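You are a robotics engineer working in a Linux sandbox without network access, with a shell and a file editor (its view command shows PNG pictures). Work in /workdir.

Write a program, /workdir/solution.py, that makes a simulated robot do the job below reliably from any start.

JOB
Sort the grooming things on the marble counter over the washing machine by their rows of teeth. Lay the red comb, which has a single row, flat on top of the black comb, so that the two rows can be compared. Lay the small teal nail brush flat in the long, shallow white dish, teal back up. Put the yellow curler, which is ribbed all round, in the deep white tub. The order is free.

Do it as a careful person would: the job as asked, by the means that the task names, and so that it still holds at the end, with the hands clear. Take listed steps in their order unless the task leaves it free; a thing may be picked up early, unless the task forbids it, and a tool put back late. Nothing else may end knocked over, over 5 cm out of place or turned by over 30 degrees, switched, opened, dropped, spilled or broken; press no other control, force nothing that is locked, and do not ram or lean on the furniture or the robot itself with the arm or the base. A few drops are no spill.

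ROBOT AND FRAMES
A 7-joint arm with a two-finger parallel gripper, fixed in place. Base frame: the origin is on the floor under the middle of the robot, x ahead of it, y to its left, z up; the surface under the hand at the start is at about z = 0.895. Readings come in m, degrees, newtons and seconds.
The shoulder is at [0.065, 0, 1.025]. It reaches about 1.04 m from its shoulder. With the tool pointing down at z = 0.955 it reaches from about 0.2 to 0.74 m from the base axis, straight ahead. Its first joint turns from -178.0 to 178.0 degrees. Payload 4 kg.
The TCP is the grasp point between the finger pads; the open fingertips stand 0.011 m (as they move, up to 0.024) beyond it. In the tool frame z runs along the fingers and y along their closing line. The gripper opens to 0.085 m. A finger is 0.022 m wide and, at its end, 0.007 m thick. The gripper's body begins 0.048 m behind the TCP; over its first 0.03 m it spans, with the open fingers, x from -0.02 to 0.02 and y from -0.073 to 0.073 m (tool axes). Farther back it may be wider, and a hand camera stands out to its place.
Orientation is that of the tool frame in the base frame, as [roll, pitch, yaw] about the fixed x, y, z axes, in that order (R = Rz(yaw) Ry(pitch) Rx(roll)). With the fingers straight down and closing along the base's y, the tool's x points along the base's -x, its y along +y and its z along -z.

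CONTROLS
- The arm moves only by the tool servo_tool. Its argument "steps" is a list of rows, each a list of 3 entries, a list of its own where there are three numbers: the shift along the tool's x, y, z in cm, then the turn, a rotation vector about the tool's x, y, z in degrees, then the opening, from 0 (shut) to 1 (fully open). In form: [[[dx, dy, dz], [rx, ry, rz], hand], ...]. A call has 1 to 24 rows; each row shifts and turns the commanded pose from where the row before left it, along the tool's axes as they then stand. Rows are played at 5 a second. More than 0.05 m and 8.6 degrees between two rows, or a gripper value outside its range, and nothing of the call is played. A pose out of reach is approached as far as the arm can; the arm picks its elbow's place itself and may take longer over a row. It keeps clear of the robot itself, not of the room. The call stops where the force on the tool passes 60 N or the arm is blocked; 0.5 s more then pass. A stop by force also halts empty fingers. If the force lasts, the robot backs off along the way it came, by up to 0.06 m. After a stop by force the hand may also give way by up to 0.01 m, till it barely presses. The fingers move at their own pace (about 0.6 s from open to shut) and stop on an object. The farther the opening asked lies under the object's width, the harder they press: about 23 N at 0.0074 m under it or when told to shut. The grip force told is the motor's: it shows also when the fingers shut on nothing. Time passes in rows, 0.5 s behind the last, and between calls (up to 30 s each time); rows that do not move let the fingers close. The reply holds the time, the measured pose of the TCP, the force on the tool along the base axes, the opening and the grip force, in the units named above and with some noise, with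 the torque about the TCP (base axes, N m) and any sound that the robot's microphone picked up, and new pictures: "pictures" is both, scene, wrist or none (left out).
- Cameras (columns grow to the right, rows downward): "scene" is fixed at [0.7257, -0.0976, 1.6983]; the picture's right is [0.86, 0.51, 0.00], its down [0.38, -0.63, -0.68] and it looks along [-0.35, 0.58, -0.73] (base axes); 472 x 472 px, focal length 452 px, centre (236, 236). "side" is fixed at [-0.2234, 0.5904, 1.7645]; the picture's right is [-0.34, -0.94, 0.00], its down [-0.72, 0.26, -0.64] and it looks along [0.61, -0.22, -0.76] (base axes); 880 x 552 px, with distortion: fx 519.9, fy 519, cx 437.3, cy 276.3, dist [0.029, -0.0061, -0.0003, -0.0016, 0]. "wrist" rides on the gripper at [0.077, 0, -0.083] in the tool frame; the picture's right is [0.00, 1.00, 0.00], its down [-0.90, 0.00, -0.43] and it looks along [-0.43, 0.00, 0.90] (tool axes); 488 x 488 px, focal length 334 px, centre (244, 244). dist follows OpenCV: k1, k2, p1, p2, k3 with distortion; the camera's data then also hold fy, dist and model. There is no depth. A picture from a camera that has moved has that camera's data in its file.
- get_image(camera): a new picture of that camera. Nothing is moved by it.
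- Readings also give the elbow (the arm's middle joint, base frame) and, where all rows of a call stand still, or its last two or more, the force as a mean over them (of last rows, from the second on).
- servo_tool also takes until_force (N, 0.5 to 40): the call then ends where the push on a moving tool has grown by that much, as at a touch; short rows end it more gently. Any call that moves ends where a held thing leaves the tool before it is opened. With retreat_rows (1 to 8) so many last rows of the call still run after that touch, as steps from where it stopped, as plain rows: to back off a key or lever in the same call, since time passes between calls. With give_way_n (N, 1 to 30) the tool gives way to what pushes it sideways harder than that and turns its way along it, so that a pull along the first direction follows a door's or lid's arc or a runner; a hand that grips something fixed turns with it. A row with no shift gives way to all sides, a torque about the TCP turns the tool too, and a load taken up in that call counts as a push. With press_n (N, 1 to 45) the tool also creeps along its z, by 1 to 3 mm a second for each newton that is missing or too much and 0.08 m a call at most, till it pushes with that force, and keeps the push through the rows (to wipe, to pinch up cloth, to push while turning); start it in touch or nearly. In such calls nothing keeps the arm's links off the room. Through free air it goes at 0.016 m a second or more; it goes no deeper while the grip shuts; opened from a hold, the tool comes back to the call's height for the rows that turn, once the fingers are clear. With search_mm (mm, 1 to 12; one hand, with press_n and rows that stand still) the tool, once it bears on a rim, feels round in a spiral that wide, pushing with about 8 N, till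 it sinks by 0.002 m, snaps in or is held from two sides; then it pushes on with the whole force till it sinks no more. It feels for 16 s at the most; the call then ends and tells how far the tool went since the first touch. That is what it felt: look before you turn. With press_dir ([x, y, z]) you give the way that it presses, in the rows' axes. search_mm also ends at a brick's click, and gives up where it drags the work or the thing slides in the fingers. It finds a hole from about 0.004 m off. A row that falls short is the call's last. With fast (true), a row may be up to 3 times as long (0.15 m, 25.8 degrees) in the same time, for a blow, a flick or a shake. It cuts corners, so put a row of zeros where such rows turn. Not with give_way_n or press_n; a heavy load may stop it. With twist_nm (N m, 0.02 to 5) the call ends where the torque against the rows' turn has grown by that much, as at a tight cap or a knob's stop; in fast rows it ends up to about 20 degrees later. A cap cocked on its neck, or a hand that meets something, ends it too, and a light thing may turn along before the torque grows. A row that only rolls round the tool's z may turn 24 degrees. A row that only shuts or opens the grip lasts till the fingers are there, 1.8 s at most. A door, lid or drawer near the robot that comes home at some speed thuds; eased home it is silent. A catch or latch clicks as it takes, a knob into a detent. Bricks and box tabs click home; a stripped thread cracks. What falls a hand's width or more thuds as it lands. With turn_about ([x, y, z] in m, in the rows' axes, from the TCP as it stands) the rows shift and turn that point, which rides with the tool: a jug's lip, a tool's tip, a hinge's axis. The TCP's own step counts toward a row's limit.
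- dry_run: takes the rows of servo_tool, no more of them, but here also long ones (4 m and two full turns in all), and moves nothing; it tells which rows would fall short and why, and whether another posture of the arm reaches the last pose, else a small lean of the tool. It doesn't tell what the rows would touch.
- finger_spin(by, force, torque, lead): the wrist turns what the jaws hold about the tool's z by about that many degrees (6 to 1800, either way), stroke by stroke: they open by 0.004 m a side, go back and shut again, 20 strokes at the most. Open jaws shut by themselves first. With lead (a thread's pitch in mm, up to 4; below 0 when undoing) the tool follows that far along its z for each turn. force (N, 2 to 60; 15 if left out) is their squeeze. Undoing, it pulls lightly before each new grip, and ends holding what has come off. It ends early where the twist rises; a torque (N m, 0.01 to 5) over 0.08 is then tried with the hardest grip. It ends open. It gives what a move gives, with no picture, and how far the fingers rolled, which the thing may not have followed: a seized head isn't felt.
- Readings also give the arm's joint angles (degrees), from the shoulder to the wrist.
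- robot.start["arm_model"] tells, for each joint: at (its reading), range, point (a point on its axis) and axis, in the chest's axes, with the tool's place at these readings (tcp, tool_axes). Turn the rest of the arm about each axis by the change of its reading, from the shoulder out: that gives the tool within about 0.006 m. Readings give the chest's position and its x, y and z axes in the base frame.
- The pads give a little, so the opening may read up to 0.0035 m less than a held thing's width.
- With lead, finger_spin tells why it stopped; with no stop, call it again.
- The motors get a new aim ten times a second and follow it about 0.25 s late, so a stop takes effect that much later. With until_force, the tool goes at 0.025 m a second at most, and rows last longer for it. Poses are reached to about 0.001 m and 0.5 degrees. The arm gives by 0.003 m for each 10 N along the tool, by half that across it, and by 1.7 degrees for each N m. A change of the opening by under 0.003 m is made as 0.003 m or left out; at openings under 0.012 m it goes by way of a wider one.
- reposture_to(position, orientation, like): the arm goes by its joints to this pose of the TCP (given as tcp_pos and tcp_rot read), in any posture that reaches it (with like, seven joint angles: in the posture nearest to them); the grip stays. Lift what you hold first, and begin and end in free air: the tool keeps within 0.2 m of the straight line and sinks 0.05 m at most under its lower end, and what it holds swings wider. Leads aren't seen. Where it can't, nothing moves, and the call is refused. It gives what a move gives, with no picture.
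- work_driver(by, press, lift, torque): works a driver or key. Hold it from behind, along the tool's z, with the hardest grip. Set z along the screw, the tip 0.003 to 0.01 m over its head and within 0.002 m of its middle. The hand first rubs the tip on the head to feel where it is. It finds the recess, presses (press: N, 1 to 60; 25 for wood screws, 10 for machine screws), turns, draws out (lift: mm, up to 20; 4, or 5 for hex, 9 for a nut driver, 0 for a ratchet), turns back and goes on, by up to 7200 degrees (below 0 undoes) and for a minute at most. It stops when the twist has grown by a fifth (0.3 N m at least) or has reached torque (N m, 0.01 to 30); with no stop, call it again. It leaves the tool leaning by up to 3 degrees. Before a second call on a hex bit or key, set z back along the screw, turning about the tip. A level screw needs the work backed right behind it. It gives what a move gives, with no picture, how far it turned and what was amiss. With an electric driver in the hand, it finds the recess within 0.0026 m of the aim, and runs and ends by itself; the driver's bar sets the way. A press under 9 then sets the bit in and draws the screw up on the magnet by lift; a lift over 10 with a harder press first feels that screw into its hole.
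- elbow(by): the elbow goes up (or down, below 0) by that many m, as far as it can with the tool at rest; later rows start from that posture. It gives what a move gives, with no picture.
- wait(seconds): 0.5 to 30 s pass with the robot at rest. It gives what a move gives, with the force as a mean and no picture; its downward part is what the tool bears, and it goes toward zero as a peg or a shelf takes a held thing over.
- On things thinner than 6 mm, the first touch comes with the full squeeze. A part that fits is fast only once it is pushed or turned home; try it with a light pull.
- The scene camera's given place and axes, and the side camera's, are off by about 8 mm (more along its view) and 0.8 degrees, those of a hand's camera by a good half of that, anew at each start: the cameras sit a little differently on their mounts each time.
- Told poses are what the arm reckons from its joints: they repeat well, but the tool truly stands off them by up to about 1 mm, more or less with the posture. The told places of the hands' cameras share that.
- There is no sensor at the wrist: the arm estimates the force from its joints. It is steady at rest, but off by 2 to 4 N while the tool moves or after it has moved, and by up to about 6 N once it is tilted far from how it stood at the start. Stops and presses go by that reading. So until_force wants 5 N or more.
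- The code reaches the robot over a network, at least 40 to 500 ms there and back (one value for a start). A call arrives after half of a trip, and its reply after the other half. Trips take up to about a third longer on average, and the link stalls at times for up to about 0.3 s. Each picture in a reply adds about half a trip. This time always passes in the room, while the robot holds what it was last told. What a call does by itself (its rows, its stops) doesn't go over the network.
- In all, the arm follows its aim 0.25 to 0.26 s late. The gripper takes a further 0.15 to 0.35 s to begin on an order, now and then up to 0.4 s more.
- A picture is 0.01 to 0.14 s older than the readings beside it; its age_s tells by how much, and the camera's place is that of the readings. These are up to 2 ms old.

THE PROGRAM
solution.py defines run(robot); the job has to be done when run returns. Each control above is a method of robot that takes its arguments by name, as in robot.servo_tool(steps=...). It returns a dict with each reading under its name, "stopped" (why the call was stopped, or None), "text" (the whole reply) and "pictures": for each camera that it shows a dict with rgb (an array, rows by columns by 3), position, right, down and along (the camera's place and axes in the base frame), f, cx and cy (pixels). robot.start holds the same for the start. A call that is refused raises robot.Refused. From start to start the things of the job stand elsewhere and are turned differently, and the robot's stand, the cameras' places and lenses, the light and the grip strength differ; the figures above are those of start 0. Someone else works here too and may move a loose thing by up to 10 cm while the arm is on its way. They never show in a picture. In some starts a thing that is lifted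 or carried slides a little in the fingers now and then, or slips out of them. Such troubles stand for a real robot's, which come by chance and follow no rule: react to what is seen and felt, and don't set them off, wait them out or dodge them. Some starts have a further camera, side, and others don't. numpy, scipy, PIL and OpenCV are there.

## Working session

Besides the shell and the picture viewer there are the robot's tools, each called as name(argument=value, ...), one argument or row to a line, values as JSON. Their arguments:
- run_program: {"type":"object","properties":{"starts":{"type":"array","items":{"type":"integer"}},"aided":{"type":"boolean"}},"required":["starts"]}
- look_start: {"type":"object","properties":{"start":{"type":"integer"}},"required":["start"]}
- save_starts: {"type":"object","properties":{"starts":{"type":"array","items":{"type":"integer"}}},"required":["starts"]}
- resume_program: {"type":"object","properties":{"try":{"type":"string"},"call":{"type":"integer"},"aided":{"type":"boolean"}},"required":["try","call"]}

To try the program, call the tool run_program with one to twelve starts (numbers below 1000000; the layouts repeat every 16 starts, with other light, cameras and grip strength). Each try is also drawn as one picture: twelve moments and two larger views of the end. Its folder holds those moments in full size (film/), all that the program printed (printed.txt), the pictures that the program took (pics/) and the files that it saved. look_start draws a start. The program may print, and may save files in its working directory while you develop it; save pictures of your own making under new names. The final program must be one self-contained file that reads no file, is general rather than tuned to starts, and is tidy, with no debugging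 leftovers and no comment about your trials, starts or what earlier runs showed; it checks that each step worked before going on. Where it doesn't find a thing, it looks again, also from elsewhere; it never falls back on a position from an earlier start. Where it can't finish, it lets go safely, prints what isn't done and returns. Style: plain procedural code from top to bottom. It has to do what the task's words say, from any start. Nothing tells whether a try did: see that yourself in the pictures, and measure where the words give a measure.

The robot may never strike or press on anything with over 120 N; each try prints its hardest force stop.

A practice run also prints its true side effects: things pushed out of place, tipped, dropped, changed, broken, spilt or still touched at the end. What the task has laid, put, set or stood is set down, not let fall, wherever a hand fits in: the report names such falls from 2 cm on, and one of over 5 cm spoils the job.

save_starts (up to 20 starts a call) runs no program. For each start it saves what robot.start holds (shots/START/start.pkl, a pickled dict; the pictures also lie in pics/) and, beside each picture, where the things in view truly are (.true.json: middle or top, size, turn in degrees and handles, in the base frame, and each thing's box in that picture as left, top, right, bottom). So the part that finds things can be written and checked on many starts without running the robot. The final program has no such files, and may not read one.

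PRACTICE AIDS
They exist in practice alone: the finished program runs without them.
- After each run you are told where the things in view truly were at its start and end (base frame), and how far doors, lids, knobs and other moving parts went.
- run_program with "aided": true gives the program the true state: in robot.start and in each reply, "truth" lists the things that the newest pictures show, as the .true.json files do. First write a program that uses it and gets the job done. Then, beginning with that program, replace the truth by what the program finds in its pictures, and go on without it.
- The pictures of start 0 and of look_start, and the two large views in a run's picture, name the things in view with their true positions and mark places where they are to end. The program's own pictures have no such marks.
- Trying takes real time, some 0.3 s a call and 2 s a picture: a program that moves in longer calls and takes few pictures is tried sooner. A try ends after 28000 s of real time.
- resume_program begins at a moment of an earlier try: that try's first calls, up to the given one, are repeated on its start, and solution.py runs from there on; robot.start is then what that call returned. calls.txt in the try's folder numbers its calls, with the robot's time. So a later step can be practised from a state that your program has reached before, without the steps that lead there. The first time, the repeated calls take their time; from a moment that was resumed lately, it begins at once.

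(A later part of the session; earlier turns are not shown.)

```bash
cd /workdir; ls runs/022_start104 runs/022_start104/pics | head -100; cat runs/022_start104/printed.txt; cat runs/022_start104/calls.txt | head -150; diff solution.py dev/prog.py && echo same; wc -l solution.py
```

```text
runs/022_start104:
calls.txt
film
film.png
pics
printed.txt
solution.py

runs/022_start104/pics:
000_scene.json
000_scene.png
000_side.json
000_side.png
000_wrist.json
000_wrist.png
002_wrist.json
002_wrist.png
006_wrist.json
006_wrist.png
008_wrist.json
008_wrist.png
009_wrist.json
009_wrist.png
012_wrist.json
012_wrist.png
017_wrist.json
017_wrist.png
022_wrist.json
022_wrist.png
027_wrist.json
027_wrist.png
028_wrist.json
028_wrist.png
029_wrist.json
029_wrist.png
031_wrist.json
031_wrist.png
032_wrist.json
032_wrist.png
035_wrist.json
035_wrist.png
036_wrist.json
036_wrist.png
039_wrist.json
039_wrist.png
042_wrist.json
042_wrist.png
052_wrist.json
052_wrist.png
056_wrist.json
056_wrist.png
057_wrist.json
057_wrist.png
059_wrist.json
059_wrist.png
061_wrist.json
061_wrist.png
063_wrist.json
063_wrist.png
064_wrist.json
064_wrist.png
071_wrist.json
071_wrist.png
073_wrist.json
073_wrist.png
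077_wrist.json
077_wrist.png
082_wrist.json
082_wrist.png
083_wrist.json
083_wrist.png
086_wrist.json
086_wrist.png
090_wrist.json
090_wrist.png
097_wrist.json
097_wrist.png
104_wrist.json
104_wrist.png
108_wrist.json
108_wrist.png
109_wrist.json
109_wrist.png
110_wrist.json
110_wrist.png
113_wrist.json
113_wrist.png
116_wrist.json
116_wrist.png
119_wrist.json
119_wrist.png
123_wrist.json
123_wrist.png
124_wrist.json
124_wrist.png
127_wrist.json
127_wrist.png
128_wrist.json
128_wrist.png
135_wrist.json
Setback: the red comb slipped out of the fingers
Setback: the fingers didn't get hold of the red comb
Setback: the fingers didn't get hold of the red comb
Setback: the fingers didn't get hold of the red comb
All three things are in their places.
1 3.5 s reposture_to
2 4.9 s servo_tool
3 6.8 s servo_tool
4 8.7 s servo_tool
5 12.1 s servo_tool
6 15.4 s servo_tool
7 18.6 s servo_tool
8 20.9 s servo_tool
9 22.7 s servo_tool
10 24.4 s servo_tool
11 25.6 s servo_tool
12 27.2 s servo_tool
13 28.8 s servo_tool
14 42.3 s servo_tool
15 44.1 s servo_tool
16 45.5 s servo_tool
17 54.5 s servo_tool
18 58.1 s servo_tool
19 59.5 s servo_tool
20 61.2 s servo_tool
21 64.4 s servo_tool
22 66.5 s servo_tool
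23 69.5 s servo_tool
24 72.6 s servo_tool
25 73.8 s servo_tool
26 76.9 s servo_tool
27 79.2 s servo_tool
28 82.1 s servo_tool
29 84.7 s servo_tool
30 86.7 s elbow
31 89.8 s servo_tool
32 91.3 s servo_tool
33 95.3 s servo_tool
34 97.6 s servo_tool
35 99.2 s servo_tool
36 101.2 s servo_tool
37 102.3 s servo_tool
38 104.2 s servo_tool
39 107.7 s servo_tool
40 109.5 s servo_tool
41 111.1 s servo_tool
42 115.1 s servo_tool
43 118.5 s servo_tool
44 120.2 s servo_tool
45 123.2 s servo_tool
46 125.6 s servo_tool
47 129.1 s servo_tool
48 131.0 s servo_tool
49 134.3 s servo_tool
50 136.0 s servo_tool
51 138.0 s servo_tool
52 139.4 s servo_tool
53 144.0 s servo_tool
54 145.4 s servo_tool
55 147.7 s servo_tool
56 149.2 s elbow
57 151.2 s servo_tool
58 153.6 s servo_tool
59 155.4 s servo_tool
60 157.3 s servo_tool
61 159.3 s servo_tool
62 162.7 s servo_tool
63 164.1 s servo_tool
64 166.9 s servo_tool
65 170.3 s servo_tool
66 171.4 s servo_tool
67 173.0 s servo_tool
68 175.8 s servo_tool
69 177.8 s servo_tool
70 179.6 s servo_tool
71 181.3 s servo_tool
72 183.0 s elbow
73 185.7 s servo_tool
74 187.7 s servo_tool
75 189.3 s servo_tool
76 191.3 s servo_tool
77 195.1 s servo_tool
78 196.3 s reposture_to
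79 198.4 s servo_tool
80 200.2 s servo_tool
81 201.8 s servo_tool
82 204.1 s servo_tool
83 207.3 s servo_tool
84 210.6 s servo_tool
85 212.7 s servo_tool
86 214.5 s servo_tool
87 216.2 s servo_tool
88 217.7 s servo_tool
89 219.9 s servo_tool
90 230.2 s servo_tool
91 232.0 s servo_tool
92 235.4 s servo_tool
93 237.3 s servo_tool
94 239.2 s servo_tool
95 241.1 s servo_tool
96 244.2 s servo_tool
97 245.7 s servo_tool
98 248.7 s servo_tool
99 250.9 s servo_tool
100 252.2 s servo_tool
101 254.2 s servo_tool
102 257.4 s servo_tool
103 258.8 s servo_tool
104 260.6 s reposture_to
105 262.2 s servo_tool
106 264.3 s servo_tool
107 266.2 s servo_tool
108 270.7 s servo_tool
109 274.0 s servo_tool
110 277.3 s servo_tool
111 278.9 s elbow
112 281.0 s servo_tool
113 282.8 s servo_tool
114 284.5 s servo_tool
115 285.9 s servo_tool
116 288.2 s servo_tool
117 297.6 s servo_tool
118 299.0 s servo_tool
119 300.6 s servo_tool
120 303.2 s servo_tool
121 304.9 s elbow
122 306.6 s servo_tool
123 307.9 s elbow
124 309.8 s servo_tool
125 311.5 s servo_tool
126 313.2 s servo_tool
127 316.6 s servo_tool
128 318.0 s servo_tool
129 321.0 s servo_tool
130 323.2 s servo_tool
131 324.9 s servo_tool
132 326.9 s servo_tool
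133 329.9 s servo_tool
134 331.4 s servo_tool
135 333.2 s reposture_to
136 335.1 s servo_tool
137 337.1 s servo_tool
138 338.8 s servo_tool
139 342.0 s servo_tool
140 345.3 s servo_tool
141 348.6 s servo_tool
142 350.8 s servo_tool
143 352.7 s servo_tool
144 354.4 s servo_tool
145 355.6 s servo_tool
146 357.0 s servo_tool
147 358.6 s servo_tool
148 368.1 s servo_tool
149 370.1 s servo_tool
150 372.9 s servo_tool
same
1215 solution.py
```

View /workdir/runs/022_start104/film.png

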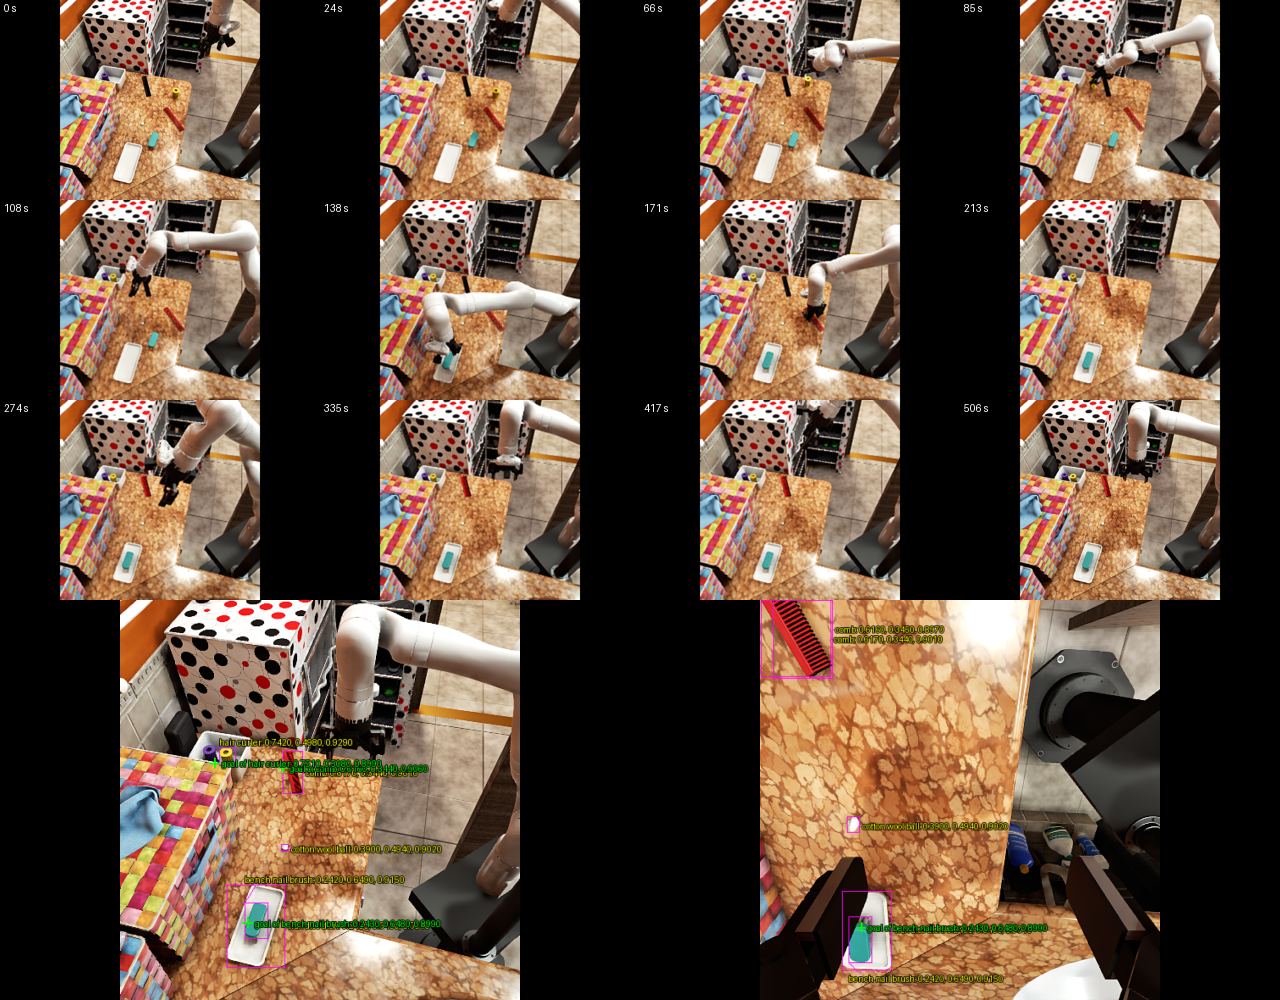

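```bash
cd /workdir; ls runs/022_start104/pics | grep wrist.png | tr '\n' ' '; sed -n 150,260p runs/022_start104/calls.txt | tr '\n' ';'; cat dev/mont.py; cat runs/022_start104/pics/077_wrist.json
```

```text
000_wrist.png 002_wrist.png 006_wrist.png 008_wrist.png 009_wrist.png 012_wrist.png 017_wrist.png 022_wrist.png 027_wrist.png 028_wrist.png 029_wrist.png 031_wrist.png 032_wrist.png 035_wrist.png 036_wrist.png 039_wrist.png 042_wrist.png 052_wrist.png 056_wrist.png 057_wrist.png 059_wrist.png 061_wrist.png 063_wrist.png 064_wrist.png 071_wrist.png 073_wrist.png 077_wrist.png 082_wrist.png 083_wrist.png 086_wrist.png 090_wrist.png 097_wrist.png 104_wrist.png 108_wrist.png 109_wrist.png 110_wrist.png 113_wrist.png 116_wrist.png 119_wrist.png 123_wrist.png 124_wrist.png 127_wrist.png 128_wrist.png 135_wrist.png 138_wrist.png 139_wrist.png 141_wrist.png 144_wrist.png 147_wrist.png 151_wrist.png 158_wrist.png 159_wrist.png 162_wrist.png 163_wrist.png 169_wrist.png 173_wrist.png 174_wrist.png 175_wrist.png 177_wrist.png 182_wrist.png 184_wrist.png 192_wrist.png 193_wrist.png 195_wrist.png 196_wrist.png 203_wrist.png 206_wrist.png 207_wrist.png 208_wrist.png 211_wrist.png 214_wrist.png 216_wrist.png 221_wrist.png 222_wrist.png 224_wrist.png 225_wrist.png 226_wrist.png 233_wrist.png 237_wrist.png 240_wrist.png 241_wrist.png 243_wrist.png 246_wrist.png 250_wrist.png 150 372.9 s servo_tool;151 374.2 s elbow;152 375.8 s servo_tool;153 377.2 s elbow;154 379.0 s servo_tool;155 380.6 s servo_tool;156 382.1 s servo_tool;157 385.5 s servo_tool;158 386.9 s servo_tool;159 389.7 s servo_tool;160 392.1 s servo_tool;161 393.4 s servo_tool;162 395.4 s servo_tool;163 398.5 s servo_tool;164 399.9 s servo_tool;165 401.6 s reposture_to;166 405.0 s servo_tool;167 407.1 s servo_tool;168 408.7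 s servo_tool;169 410.9 s servo_tool;170 414.2 s servo_tool;171 417.4 s servo_tool;172 419.5 s servo_tool;173 421.4 s servo_tool;174 423.0 s servo_tool;175 424.5 s servo_tool;176 426.9 s servo_tool;177 436.2 s servo_tool;178 438.0 s servo_tool;179 441.2 s servo_tool;180 443.0 s servo_tool;181 444.9 s servo_tool;182 446.7 s servo_tool;183 450.1 s servo_tool;184 451.5 s servo_tool;185 454.5 s servo_tool;186 456.5 s servo_tool;187 458.6 s servo_tool;188 460.9 s servo_tool;189 462.3 s servo_tool;190 465.9 s servo_tool;191 467.9 s servo_tool;192 469.9 s servo_tool;193 471.8 s servo_tool;194 474.2 s servo_tool;195 476.2 s servo_tool;196 477.9 s reposture_to;197 479.5 s servo_tool;198 481.6 s servo_tool;199 483.5 s servo_tool;200 488.0 s servo_tool;201 491.3 s servo_tool;202 494.6 s servo_tool;203 496.4 s elbow;204 498.4 s servo_tool;205 500.2 s servo_tool;206 501.9 s servo_tool;207 503.3 s servo_tool;208 504.7 s servo_tool;209 506.1 s servo_tool;import sys,cv2,numpy as np
def mont(files,out,cols=3,s=1.0):
    ims=[cv2.imread(f) if isinstance(f,str) else f for f in files]
    h=max(i.shape[0] for i in ims); w=max(i.shape[1] for i in ims)
    ims=[cv2.copyMakeBorder(i,0,h-i.shape[0],0,w-i.shape[1],0) for i in ims]
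    while len(ims)%cols: ims.append(ims[0]*0)
    m=np.vstack([np.hstack(ims[i:i+cols]) for i in range(0,len(ims),cols)])
    cv2.imwrite(out,cv2.resize(m,None,fx=s,fy=s,interpolation=cv2.INTER_AREA if s<1 else cv2.INTER_CUBIC))
if __name__=='__main__':
    mont(sys.argv[4:],sys.argv[1],int(sys.argv[2]),float(sys.argv[3]))
{"position": [0.2676, 0.3844, 1.0917], "right": [0.6265, 0.7794, -0.0038], "down": [0.7031, -0.5632, 0.4341], "along": [0.3362, -0.2747, -0.9008], "f": 334.5, "cx": 244.0, "cy": 244.0, "age_s": 0.127}
```

```bash
cd /workdir; sed -n 1,420p solution.py
```

```text
"""Put the yellow curler in the tub, the nail brush in the dish and the red comb on the black one.

Everything is found with the hand camera, whose mount is first calibrated on the marble's pattern.
Lengths are in m, angles in degrees. A hand pose is (TCP, yaw, tilt): the tool's x, on which side
the camera sits, points to the azimuth yaw, and the fingers lean that way by tilt.
"""
import cv2
import numpy as np
from scipy.ndimage import gaussian_filter1d, minimum_filter1d
from scipy.optimize import least_squares, minimize
from scipy.spatial import cKDTree
from scipy.spatial.transform import Rotation

UP = np.array([0.0, 0.0, 1.0])
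STILL = ((0.0, 0.0, 0.0), (0.0, 0.0, 0.0))
COUNTER = 0.895
WALL_TOP = COUNTER + 0.4  # nothing at the back of the counter stands taller
FLOOR = 0.004  # thickness of the tub's and the dish's floor
SKIM = 0.0055  # a height at which the fingertips miss a comb on the counter but meet one on top of it
DISH_FLOOR = np.array([0.166, 0.068])
EDGE_DEPTHS = (0.0008, 0.002, 0.004)  # how far to either side of an outline colours are compared
ROUNDS, TRIES = 24, 10

SHOULDER = np.array([0.06, 0.0, 1.025])
UPPER_ARM, FOREARM, HAND = 0.4208, 0.3143, 0.3096
STRETCH = 0.72  # the farthest that the wrist is meant to go from the shoulder
DOOR_SIDE = -0.06  # the elbow stays to the left of this y, clear of the open door
OPEN = 0.085
# Balls that cover the camera, the gripper and the wrist: x, y, z in the tool frame, and radius.
HAND_BALLS = np.array([[0.085, 0.02, -0.09, 0.03], [0.085, -0.02, -0.09, 0.03], [-0.05, 0.0, -0.1, 0.03],
                       [0.0, 0.045, -0.06, 0.028], [0.0, -0.045, -0.06, 0.028], [0.0, 0.035, 0.0, 0.012],
                       [0.0, -0.035, 0.0, 0.012], [0.0, 0.0, -0.2, 0.055], [0.0, 0.0, -0.31, 0.06]])
# Where the counter is looked over from: azimuth, reach, z, yaw less azimuth, and tilt.
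LOOKOUTS = [(45, 0.40, 1.18, 100, 0), (87, 0.48, 1.31, 0, 20), (68, 0.50, 1.33, 0, 22),
            (47, 0.50, 1.33, 0, 30), (27, 0.50, 1.33, 0, 28), (40, 0.44, 1.15, -70, 0)]

# The part of each thing that shows its colour: length, width and corner radius at its top, how far
# its foot is set in, and its bottom and top, measured from the thing's middle.
SHAPES = {
    "tub": ("white", 0.158, 0.123, 0.018, 0.011, -0.039, 0.039),
    "dish": ("white", 0.188, 0.090, 0.016, 0.0, 0.003, 0.006),
    "purple curler": ("purple", 0.035, 0.035, 0.0175, 0.0, -0.030, 0.030),
    "curler": ("yellow", 0.0366, 0.0366, 0.0183, 0.0, -0.030, 0.030),
    "brush": ("teal", 0.079, 0.0335, 0.012, 0.0, 0.004, 0.015),
    "red comb": ("red", 0.169, 0.0295, 0.002, 0.0, -0.001, 0.001),
    "black comb": ("black", 0.169, 0.029, 0.002, 0.0, -0.001, 0.001),
}
# The ways in which a thing can rest: its roll about its x and the height of its middle.
STANCES = {
    "red comb": [(0, 0.002)],
    "black comb": [(0, 0.002)],
    "brush": [(0, 0.016), (78, 0.016), (-78, 0.016), (180, 0.016)],
    "curler": [(0, 0.030), (90, 0.018)],
    "purple curler": [(0, 0.034)],
    "dish": [(0, 0.006)],
    "tub": [(0, 0.039)],
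}


class Setback(Exception):
    """A step didn't work out, so the counter has to be looked over again."""


# ---------------------------------------------------------------- geometry

def wrap(angle):
    return (angle + 180.0) % 360.0 - 180.0


def heading(yaw):
    return np.array([np.cos(np.radians(yaw)), np.sin(np.radians(yaw)), 0.0])


def turned(yaw, pitch=0.0, roll=0.0):
    return Rotation.from_euler("ZYX", [yaw, pitch, roll], degrees=True).as_matrix()


def tool_axes(yaw, tilt):
    return turned(yaw, -tilt, 180.0)


def azimuth(point):
    return np.degrees(np.arctan2(point[..., 1] - SHOULDER[1], point[..., 0] - SHOULDER[0]))


def reach(point):
    return np.linalg.norm((point - SHOULDER)[..., :2], axis=-1)


def polar(angle, radius, z):
    return np.append((SHOULDER + radius * heading(angle))[:2], z)


def fingertip(gap):
    """How far the fingertips stand beyond the TCP; they swing out on their links as they shut."""
    return np.sqrt(0.0575 ** 2 - (gap / 2 - 0.0057) ** 2) - 0.033


def corners(name):
    """Points whose convex hull is the coloured part of a thing, in the thing's own frame."""
    _, length, width, radius, inset, bottom, top = SHAPES[name]
    angles = np.radians(np.arange(7.5, 360, 15))
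    ring = np.column_stack([np.cos(angles), np.sin(angles)])
    centres = np.sign(ring) * [length / 2 - radius, width / 2 - radius]
    return np.vstack([np.insert(centres + r * ring, 2, z, axis=1)
                      for r, z in ((radius, top), (radius - inset, bottom))])


def patch(xs, ys, z=0.0):
    """A level grid of points."""
    return np.stack(np.broadcast_arrays(xs[None, :], ys[:, None], z), axis=-1)


def placed(thing, points):
    """Points of a thing's own frame in the base frame."""
    return points @ turned(thing["yaw"], 0.0, thing["roll"]).T + thing["at"]


def relative(thing, points):
    """Points of the base frame along and across a thing, from its middle."""
    return (points - thing["at"]) @ turned(thing["yaw"])


def reversed_pose(thing):
    """The same pose, told from the thing's other end."""
    roll = -thing["roll"] if 0 < abs(thing["roll"]) < 90 else thing["roll"]
    return dict(thing, yaw=thing["yaw"] + 180, roll=roll)


# ---------------------------------------------------------------- pictures

def ramp(value, low, high):
    return np.clip((value - low) / (high - low), 0.0, 1.0).astype(np.float32)


def colour_maps(rgb):
    """How much each pixel looks like each material, with the marble as the colour reference."""
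    image = cv2.GaussianBlur(rgb.astype(np.float32) / 255, (0, 0), 0.7)
    hue, saturation, value = cv2.split(cv2.cvtColor(image, cv2.COLOR_RGB2HSV))
    hue = (hue + 60) % 360 - 60
    chroma = saturation * value
    stone = (hue > 10) & (hue < 42) & (saturation > 0.3) & (value > 0.25)
    if stone.sum() < 2000:
        stone_hue, stone_value = 25.0, 0.6
    else:
        stone_hue, stone_value = np.median(hue[stone]), np.median(value[stone])
    around = cv2.resize(cv2.medianBlur(rgb[::8, ::8].max(axis=2), 21), rgb.shape[1::-1]) / 255
    light = value / np.maximum(around, 0.6 * stone_value)
    coloured = ramp(chroma, 0.03, 0.08)
    red = ramp(hue / stone_hue, 0.55, 0.3) * ramp(saturation, 0.15, 0.35) * ramp(hue, -35, -20)
    yellow = ramp(saturation * hue / 60, 0.34, 0.45) * ramp(hue - stone_hue, -3, 3)
    maps = {
        "red": red * coloured,
        "yellow": yellow * ramp(hue, 80, 70) * coloured,
        "teal": ramp(abs(hue - 176), 32, 20) * ramp(saturation, 0.1, 0.22) * ramp(chroma, 0.01, 0.04),
        "purple": ramp(abs(hue - 268), 32, 22) * ramp(saturation, 0.25, 0.45),
        "white": ramp(saturation, 0.33, 0.15) * ramp(light, 0.3, 0.5),
    }
    grey = ramp(chroma / stone_value, 0.25, 0.1) * ramp(light, 0.95, 0.7)
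    maps["black"] = np.maximum(ramp(light, 0.55, 0.3), 0.8 * grey)
    stone = ramp(abs(hue - stone_hue), 22, 14) * ramp(saturation, 0.15, 0.3) * ramp(light, 0.25, 0.45)
    maps["marble"] = stone * (1 - maps["red"]) * (1 - maps["yellow"])
    return maps


def project(view, points):
    local = (points - view["origin"]) @ view["axes"]
    return local[..., :2] / np.maximum(local[..., 2:], 0.005) * view["f"] + view["centre"]


def unproject(view, pixels, z):
    rays = np.insert((pixels - view["centre"]) / view["f"], 2, 1.0, axis=1) @ view["axes"].T
    return view["origin"] + rays * ((z - view["origin"][2]) / rays[:, 2:])


def sample(image, pixels):
    pixels = np.atleast_3d(pixels.T).T.astype(np.float32)
    return cv2.remap(image, pixels[..., 0], pixels[..., 1], cv2.INTER_LINEAR)


def mounted(view, mount):
    """The view from the camera's true place: the told one, shifted and turned by mount."""
    origin, axes = view["told"]
    return dict(view, origin=origin + axes @ mount[:3],
                axes=axes @ Rotation.from_rotvec(mount[3:]).as_matrix())


def tool_pose(reply):
    axes = Rotation.from_euler("xyz", reply["tcp_rot"], degrees=True).as_matrix()
    return np.array(reply["tcp_pos"], dtype=float), axes


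def make_view(reply, mount):
    """A hand camera picture with its colour maps and a map of where the fingers leave it clear."""
    picture = reply["pictures"]["wrist"]
    axes = np.column_stack([picture["right"], picture["down"], picture["along"]])
    view = colour_maps(picture["rgb"])
    view.update(told=(np.array(picture["position"]), axes), f=picture["f"],
                centre=np.array([picture["cx"], picture["cy"]]) - 0.5,
                grey=cv2.cvtColor(picture["rgb"], cv2.COLOR_RGB2GRAY).astype(np.float32))
    view = mounted(view, mount)
    tcp, tool = tool_pose(reply)
    half, tip = reply["finger_gap"] / 2, fingertip(reply["finger_gap"])
    pad = [(0.012, half - 0.001, tip + 0.002), (0.012, half + 0.009, tip + 0.002),
           (0.012, half - 0.001, tip - 0.04), (0.015, half + 0.03, tip - 0.047)]
    links = [(0.021, half, tip - 0.037), (0.021, half + 0.03, tip - 0.046),
             (0.021, 0.004, -0.075), (0.021, 0.075, -0.07)]
    view.update(hand=(tcp, tool), clear=np.ones_like(view["grey"]))
    for part in (pad, links):
        for side in (-1, 1):
            points = np.array([(x * k, y * side, z) for x, y, z in part for k in (-1, 1)])
            hull = cv2.convexHull(project(view, points @ tool.T + tcp).astype(np.int32))
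            cv2.fillConvexPoly(view["clear"], hull, 0.0)
    return view


def without(view, colour):
    """The view with whatever has that colour counted as hiding what lies under it."""
    cover = (view[colour] > 0.5).astype(np.uint8)
    cover = cv2.morphologyEx(cover, cv2.MORPH_OPEN, np.ones((2, 2), np.uint8))
    cover = cv2.morphologyEx(cover, cv2.MORPH_CLOSE, np.ones((13, 13), np.uint8))
    return dict(view, clear=view["clear"] * (1 - cv2.dilate(cover, np.ones((5, 5), np.uint8))))


def seen(views, key, points):
    """One map of each view at a grid of points, and how clearly each view shows them."""
    pixels = [project(view, points) for view in views]
    return (np.array([sample(view[key], p) for view, p in zip(views, pixels)]),
            np.array([sample(view["clear"], p) for view, p in zip(views, pixels)]))


def share(views, key, points, unseen=0.0):
    """The mean of one map at a grid of points, or unseen where no view shows them."""
    values, clear = seen(views, key, points)
    return ((values * clear).sum() + unseen) / (clear.sum() + 1)


# ---------------------------------------------------------------- calibration

def marble_features(view):
    """Keypoints of the picture as laid flat on the counter: places, pixels and descriptors."""
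    cell = 0.0013
    steps = np.arange(-0.15, 0.95, cell)
    pixels = project(view, patch(steps, steps, COUNTER))
    usable = sample(cv2.blur(view["marble"], (9, 9)) * view["clear"], pixels) > 0.6
    sift = cv2.SIFT_create(2500, contrastThreshold=0.02, enable_precise_upscale=True)
    keys, descriptors = sift.detectAndCompute(sample(view["grey"], pixels).astype(np.uint8),
                                              usable.astype(np.uint8))
    places = steps[0] + cell * np.array([key.pt for key in keys]).reshape(-1, 2)
    return places, project(view, np.insert(places, 2, COUNTER, axis=1)), descriptors


def calibrate(views):
    """The camera's mounting error that makes the views of the marble agree, and the spots at which
    they do agree, which are bare counter."""
    features = [marble_features(view) for view in views]
    pairs = []
    for i, (places_i, pixels_i, descriptors_i) in enumerate(features):
        for j, (places_j, pixels_j, descriptors_j) in enumerate(features[:i]):
            if min(len(places_i), len(places_j)) < 20:
                continue
            near = np.linalg.norm(places_i[:, None] - places_j[None], axis=2) < 0.04
            found = cv2.BFMatcher().knnMatch(descriptors_i, descriptors_j, 2, near.astype(np.uint8))
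            found = [m[0] for m in found if len(m) == 2 and m[0].distance < 0.65 * m[1].distance]
            if len(found) > 15:
                pairs.append((i, pixels_i[[m.queryIdx for m in found]],
                              j, pixels_j[[m.trainIdx for m in found]]))
    if len(pairs) < 3:
        return None

    def spots(x, most):
        moved = [mounted(view, x) for view in views]
        return [np.vstack([unproject(moved[pair[k]], pair[k + 1][::1 + len(pair[1]) // most],
                                     COUNTER)[:, :2] for pair in pairs]) for k in (0, 2)]

    def misfit(x):
        first, second = spots(x, 100)
        return np.append((first - second).ravel() / 0.0007, x / ([0.005] * 3 + [0.008] * 3))

    x = np.zeros(6)
    for loss in ("soft_l1", "cauchy"):
        x = least_squares(misfit, x, loss=loss, x_scale=0.003).x
    first, second = spots(x, 10000)
    return x, first[np.linalg.norm(first - second, axis=1) < 0.002]


def free_reach(bare):
    """For each whole degree of azimuth, how far out the counter is free of anything tall."""
    offsets = bare - SHOULDER[:2]
    offsets = offsets[cKDTree(bare).query(bare, k=4)[0][:, -1] < 0.02]
    angles, radii = np.degrees(np.arctan2(offsets[:, 1], offsets[:, 0])), np.hypot(*offsets.T)
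    return np.array([radii[abs(wrap(angles - a)) < 1.5].max(initial=0.55) for a in range(360)])


# ---------------------------------------------------------------- finding things

def outline_match(views, name, middle, axes, depths=EDGE_DEPTHS):
    """The colour contrast (0 to 1) along the outline that the thing would have in this pose,
    and the part of that outline that is in sight."""
    colour = SHAPES[name][0]
    points = corners(name) @ axes.T + middle
    total = weight = 0.0
    for view in views:
        if abs(project(view, middle) - view["centre"]).max() > 1.3 * view["centre"][0]:
            continue
        hull = cv2.convexHull(project(view, points).astype(np.float32))[:, 0]
        hull = np.vstack([hull, hull[:1]])
        run = np.append(0.0, np.cumsum(np.linalg.norm(np.diff(hull, axis=0), axis=1)))
        stations = np.linspace(0, run[-1], 160, endpoint=False)
        rim = np.column_stack([np.interp(stations, run, hull[:, k]) for k in (0, 1)])
        along = np.roll(rim, -1, axis=0) - np.roll(rim, 1, axis=0)
        outward = along[:, ::-1] * [1, -1] / (np.linalg.norm(along, axis=1, keepdims=True) + 1e-6)
        scale = view["f"] / max((middle - view["origin"]) @ view["axes"][:, 2], 0.05)
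        offsets = np.maximum(np.array(depths) * scale, 0.8)[:, None, None] * outward
        clear = sample(view["clear"], rim - offsets) * sample(view["clear"], rim + offsets)
        contrast = sample(view[colour], rim - offsets) - sample(view[colour], rim + offsets)
        total += (contrast * clear).mean()
        weight += clear.mean()
    return total / (weight + 0.05), weight


def fit_outline(views, name, pose_of, steps, stiffness):
    """The parameters, in units of steps, at which pose_of gives the outline that matches best."""
    def cost(x, depths):
        return np.dot(stiffness, x ** 2) - outline_match(views, name, *pose_of(x * steps), depths)[0]

    x = np.zeros(len(steps))
    for size, depths in ((1.2, (0.002, 0.005, 0.009)), (0.4, EDGE_DEPTHS)):
        simplex = x + size * np.vstack([np.zeros(len(x)), np.eye(len(x))])
        x = minimize(cost, x, (depths,), method="Nelder-Mead",
                     options={"initial_simplex": simplex, "xatol": size / 15, "fatol": 0.003}).x
    return x * steps


def lies_in(s, holder, points):
    """Which of the points are within the outline of the tub or the dish."""
    if holder not in s["things"]:
        return False
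    half = np.array(SHAPES[holder][1:3]) / 2
    return (abs(relative(s["things"][holder], points))[..., :2] < half).all(axis=-1)


def in_bounds(s, name, points):
    """At which of the points a thing can lie: look-alikes on the basket or the rack don't count."""
    limit = np.minimum(0.77, s["free"][np.rint(azimuth(points)).astype(int)] + 0.05)
    return ((reach(points) < limit) | lies_in(s, "tub", points) | lies_in(s, "dish", points)
            | (name in ("tub", "dish")))


def search(s, views, name, roll, height, middle, span):
    """The likeliest poses near middle: the thing's footprint has its colour there, and marble lies
    around it."""
    colour = SHAPES[name][0]
    points = corners(name) @ turned(0.0, 0.0, roll).T
    low, high = points.min(axis=0), points.max(axis=0)
    size = (high - low)[:2]
    cell = 0.0025
    steps = np.arange(-span, span, cell)
    grid = patch(middle[0] + steps, middle[1] + steps,
                 COUNTER + height + high[2] * (0.5 if roll else 0.9))
    values, clear = seen(views, colour, grid)
    if colour == "white":
        mean = np.where(clear > 0.5, values, 1.0).min(axis=0)  # glare moves from view to view
    else:
        mean = (values * clear).sum(axis=0) / (clear.sum(axis=0) + 1e-6)
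    known = (clear.max(axis=0) > 0.5).astype(np.float32)
    marble = (seen(views, "marble", grid)[0] * clear).max(axis=0)
    half = int((np.hypot(*size) / 2 + 0.015) / cell)
    kernel = patch(*[np.arange(-half, half + 1) * cell] * 2)
    yaws = range(0, 180, 5 if size.max() > 0.1 else 10) if np.ptp(size) > 0.01 else [0]
    scores = []
    for yaw in yaws:
        beyond = (abs(kernel @ turned(yaw))[..., :2] - size / 2).max(axis=-1)
        inside, band = [(m / m.sum()).astype(np.float32)
                        for m in (beyond < 0, (beyond > 0.003) & (beyond < 0.014))]
        cover, colour_in, band_cover, colour_out, marble_out = [
            cv2.filter2D(image * known, -1, weights, borderType=cv2.BORDER_CONSTANT)
            for image, weights in ((1, inside), (mean, inside), (1, band), (mean, band), (marble, band))]
        band_cover = np.maximum(band_cover, 0.4)
        contrast = colour_in / np.maximum(cover, 0.6) - colour_out / band_cover
        scores.append(contrast * (0.4 + 0.6 * marble_out / band_cover))
    best, turn = np.max(scores, axis=0) * in_bounds(s, name, grid), np.argmax(scores, axis=0)
    least = max(0.05, 0.6 * best.max())
    poses = []
    while len(poses) < 3 and best.max() > least:
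        index = np.unravel_index(best.argmax(), best.shape)
        yaw = yaws[turn[index]]
        spot = grid[index] - heading(yaw + 90) * (low[1] + high[1]) / 2
        poses.append({"at": np.append(spot[:2], COUNTER + height), "yaw": yaw, "roll": roll})
        best[np.linalg.norm(grid - grid[index], axis=-1) < size.max() / 2] = 0.0
    return poses


def likeness(views, name, thing):
    """How far the thing's inner details and surroundings fit its pose, from 0 to 1."""
    if name == "black comb":
        length = np.linspace(-0.08, 0.08, 30)
        sides = [placed(thing, patch(length, side * np.linspace(0.02, 0.035, 4))) for side in (1, -1)]
        return ramp(min(share(views, "marble", side, unseen=1.0) for side in sides), -0.2, 0.4)
    if name == "brush":
        line = patch(np.linspace(-0.022, 0.022, 12), np.linspace(-0.004, 0.004, 3))
        if thing["roll"] == 0:
            return share(views, "teal", placed(thing, line + 0.016 * UP))
        bristles = placed(thing, line + [0, 0.012 * np.sin(np.radians(thing["roll"])), -0.012])
        return (1 - share(views, "teal", bristles)) * (0.6 + 0.4 * share(views, "white", bristles))
    return 1.0


def between_ends(views, name, comb):
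    """The comb's middle, shifted along its length to where its colour gives way to marble.
    Where neither end is in sight, it stays as it is."""
    length = np.arange(-0.17, 0.1705, 0.001)
    strip = placed(comb, patch(length, np.linspace(-0.0125, 0.0125, 12), 0.002))
    (colour, clear), (marble, _) = seen(views, SHAPES[name][0], strip), seen(views, "marble", strip)
    shown = clear.mean(axis=1)
    present = (colour * clear).max(axis=1) - np.where(clear > 0.5, marble, 1.0).min(axis=1)
    evidence = (present * shown * (shown > 0.25)).sum(axis=0)
    score = np.convolve(evidence, np.ones(round(SHAPES[name][1] / 0.001)), "same") - 50 * abs(length)
    return placed(comb, np.array([length[score.argmax()], 0.0, 0.0]))
```

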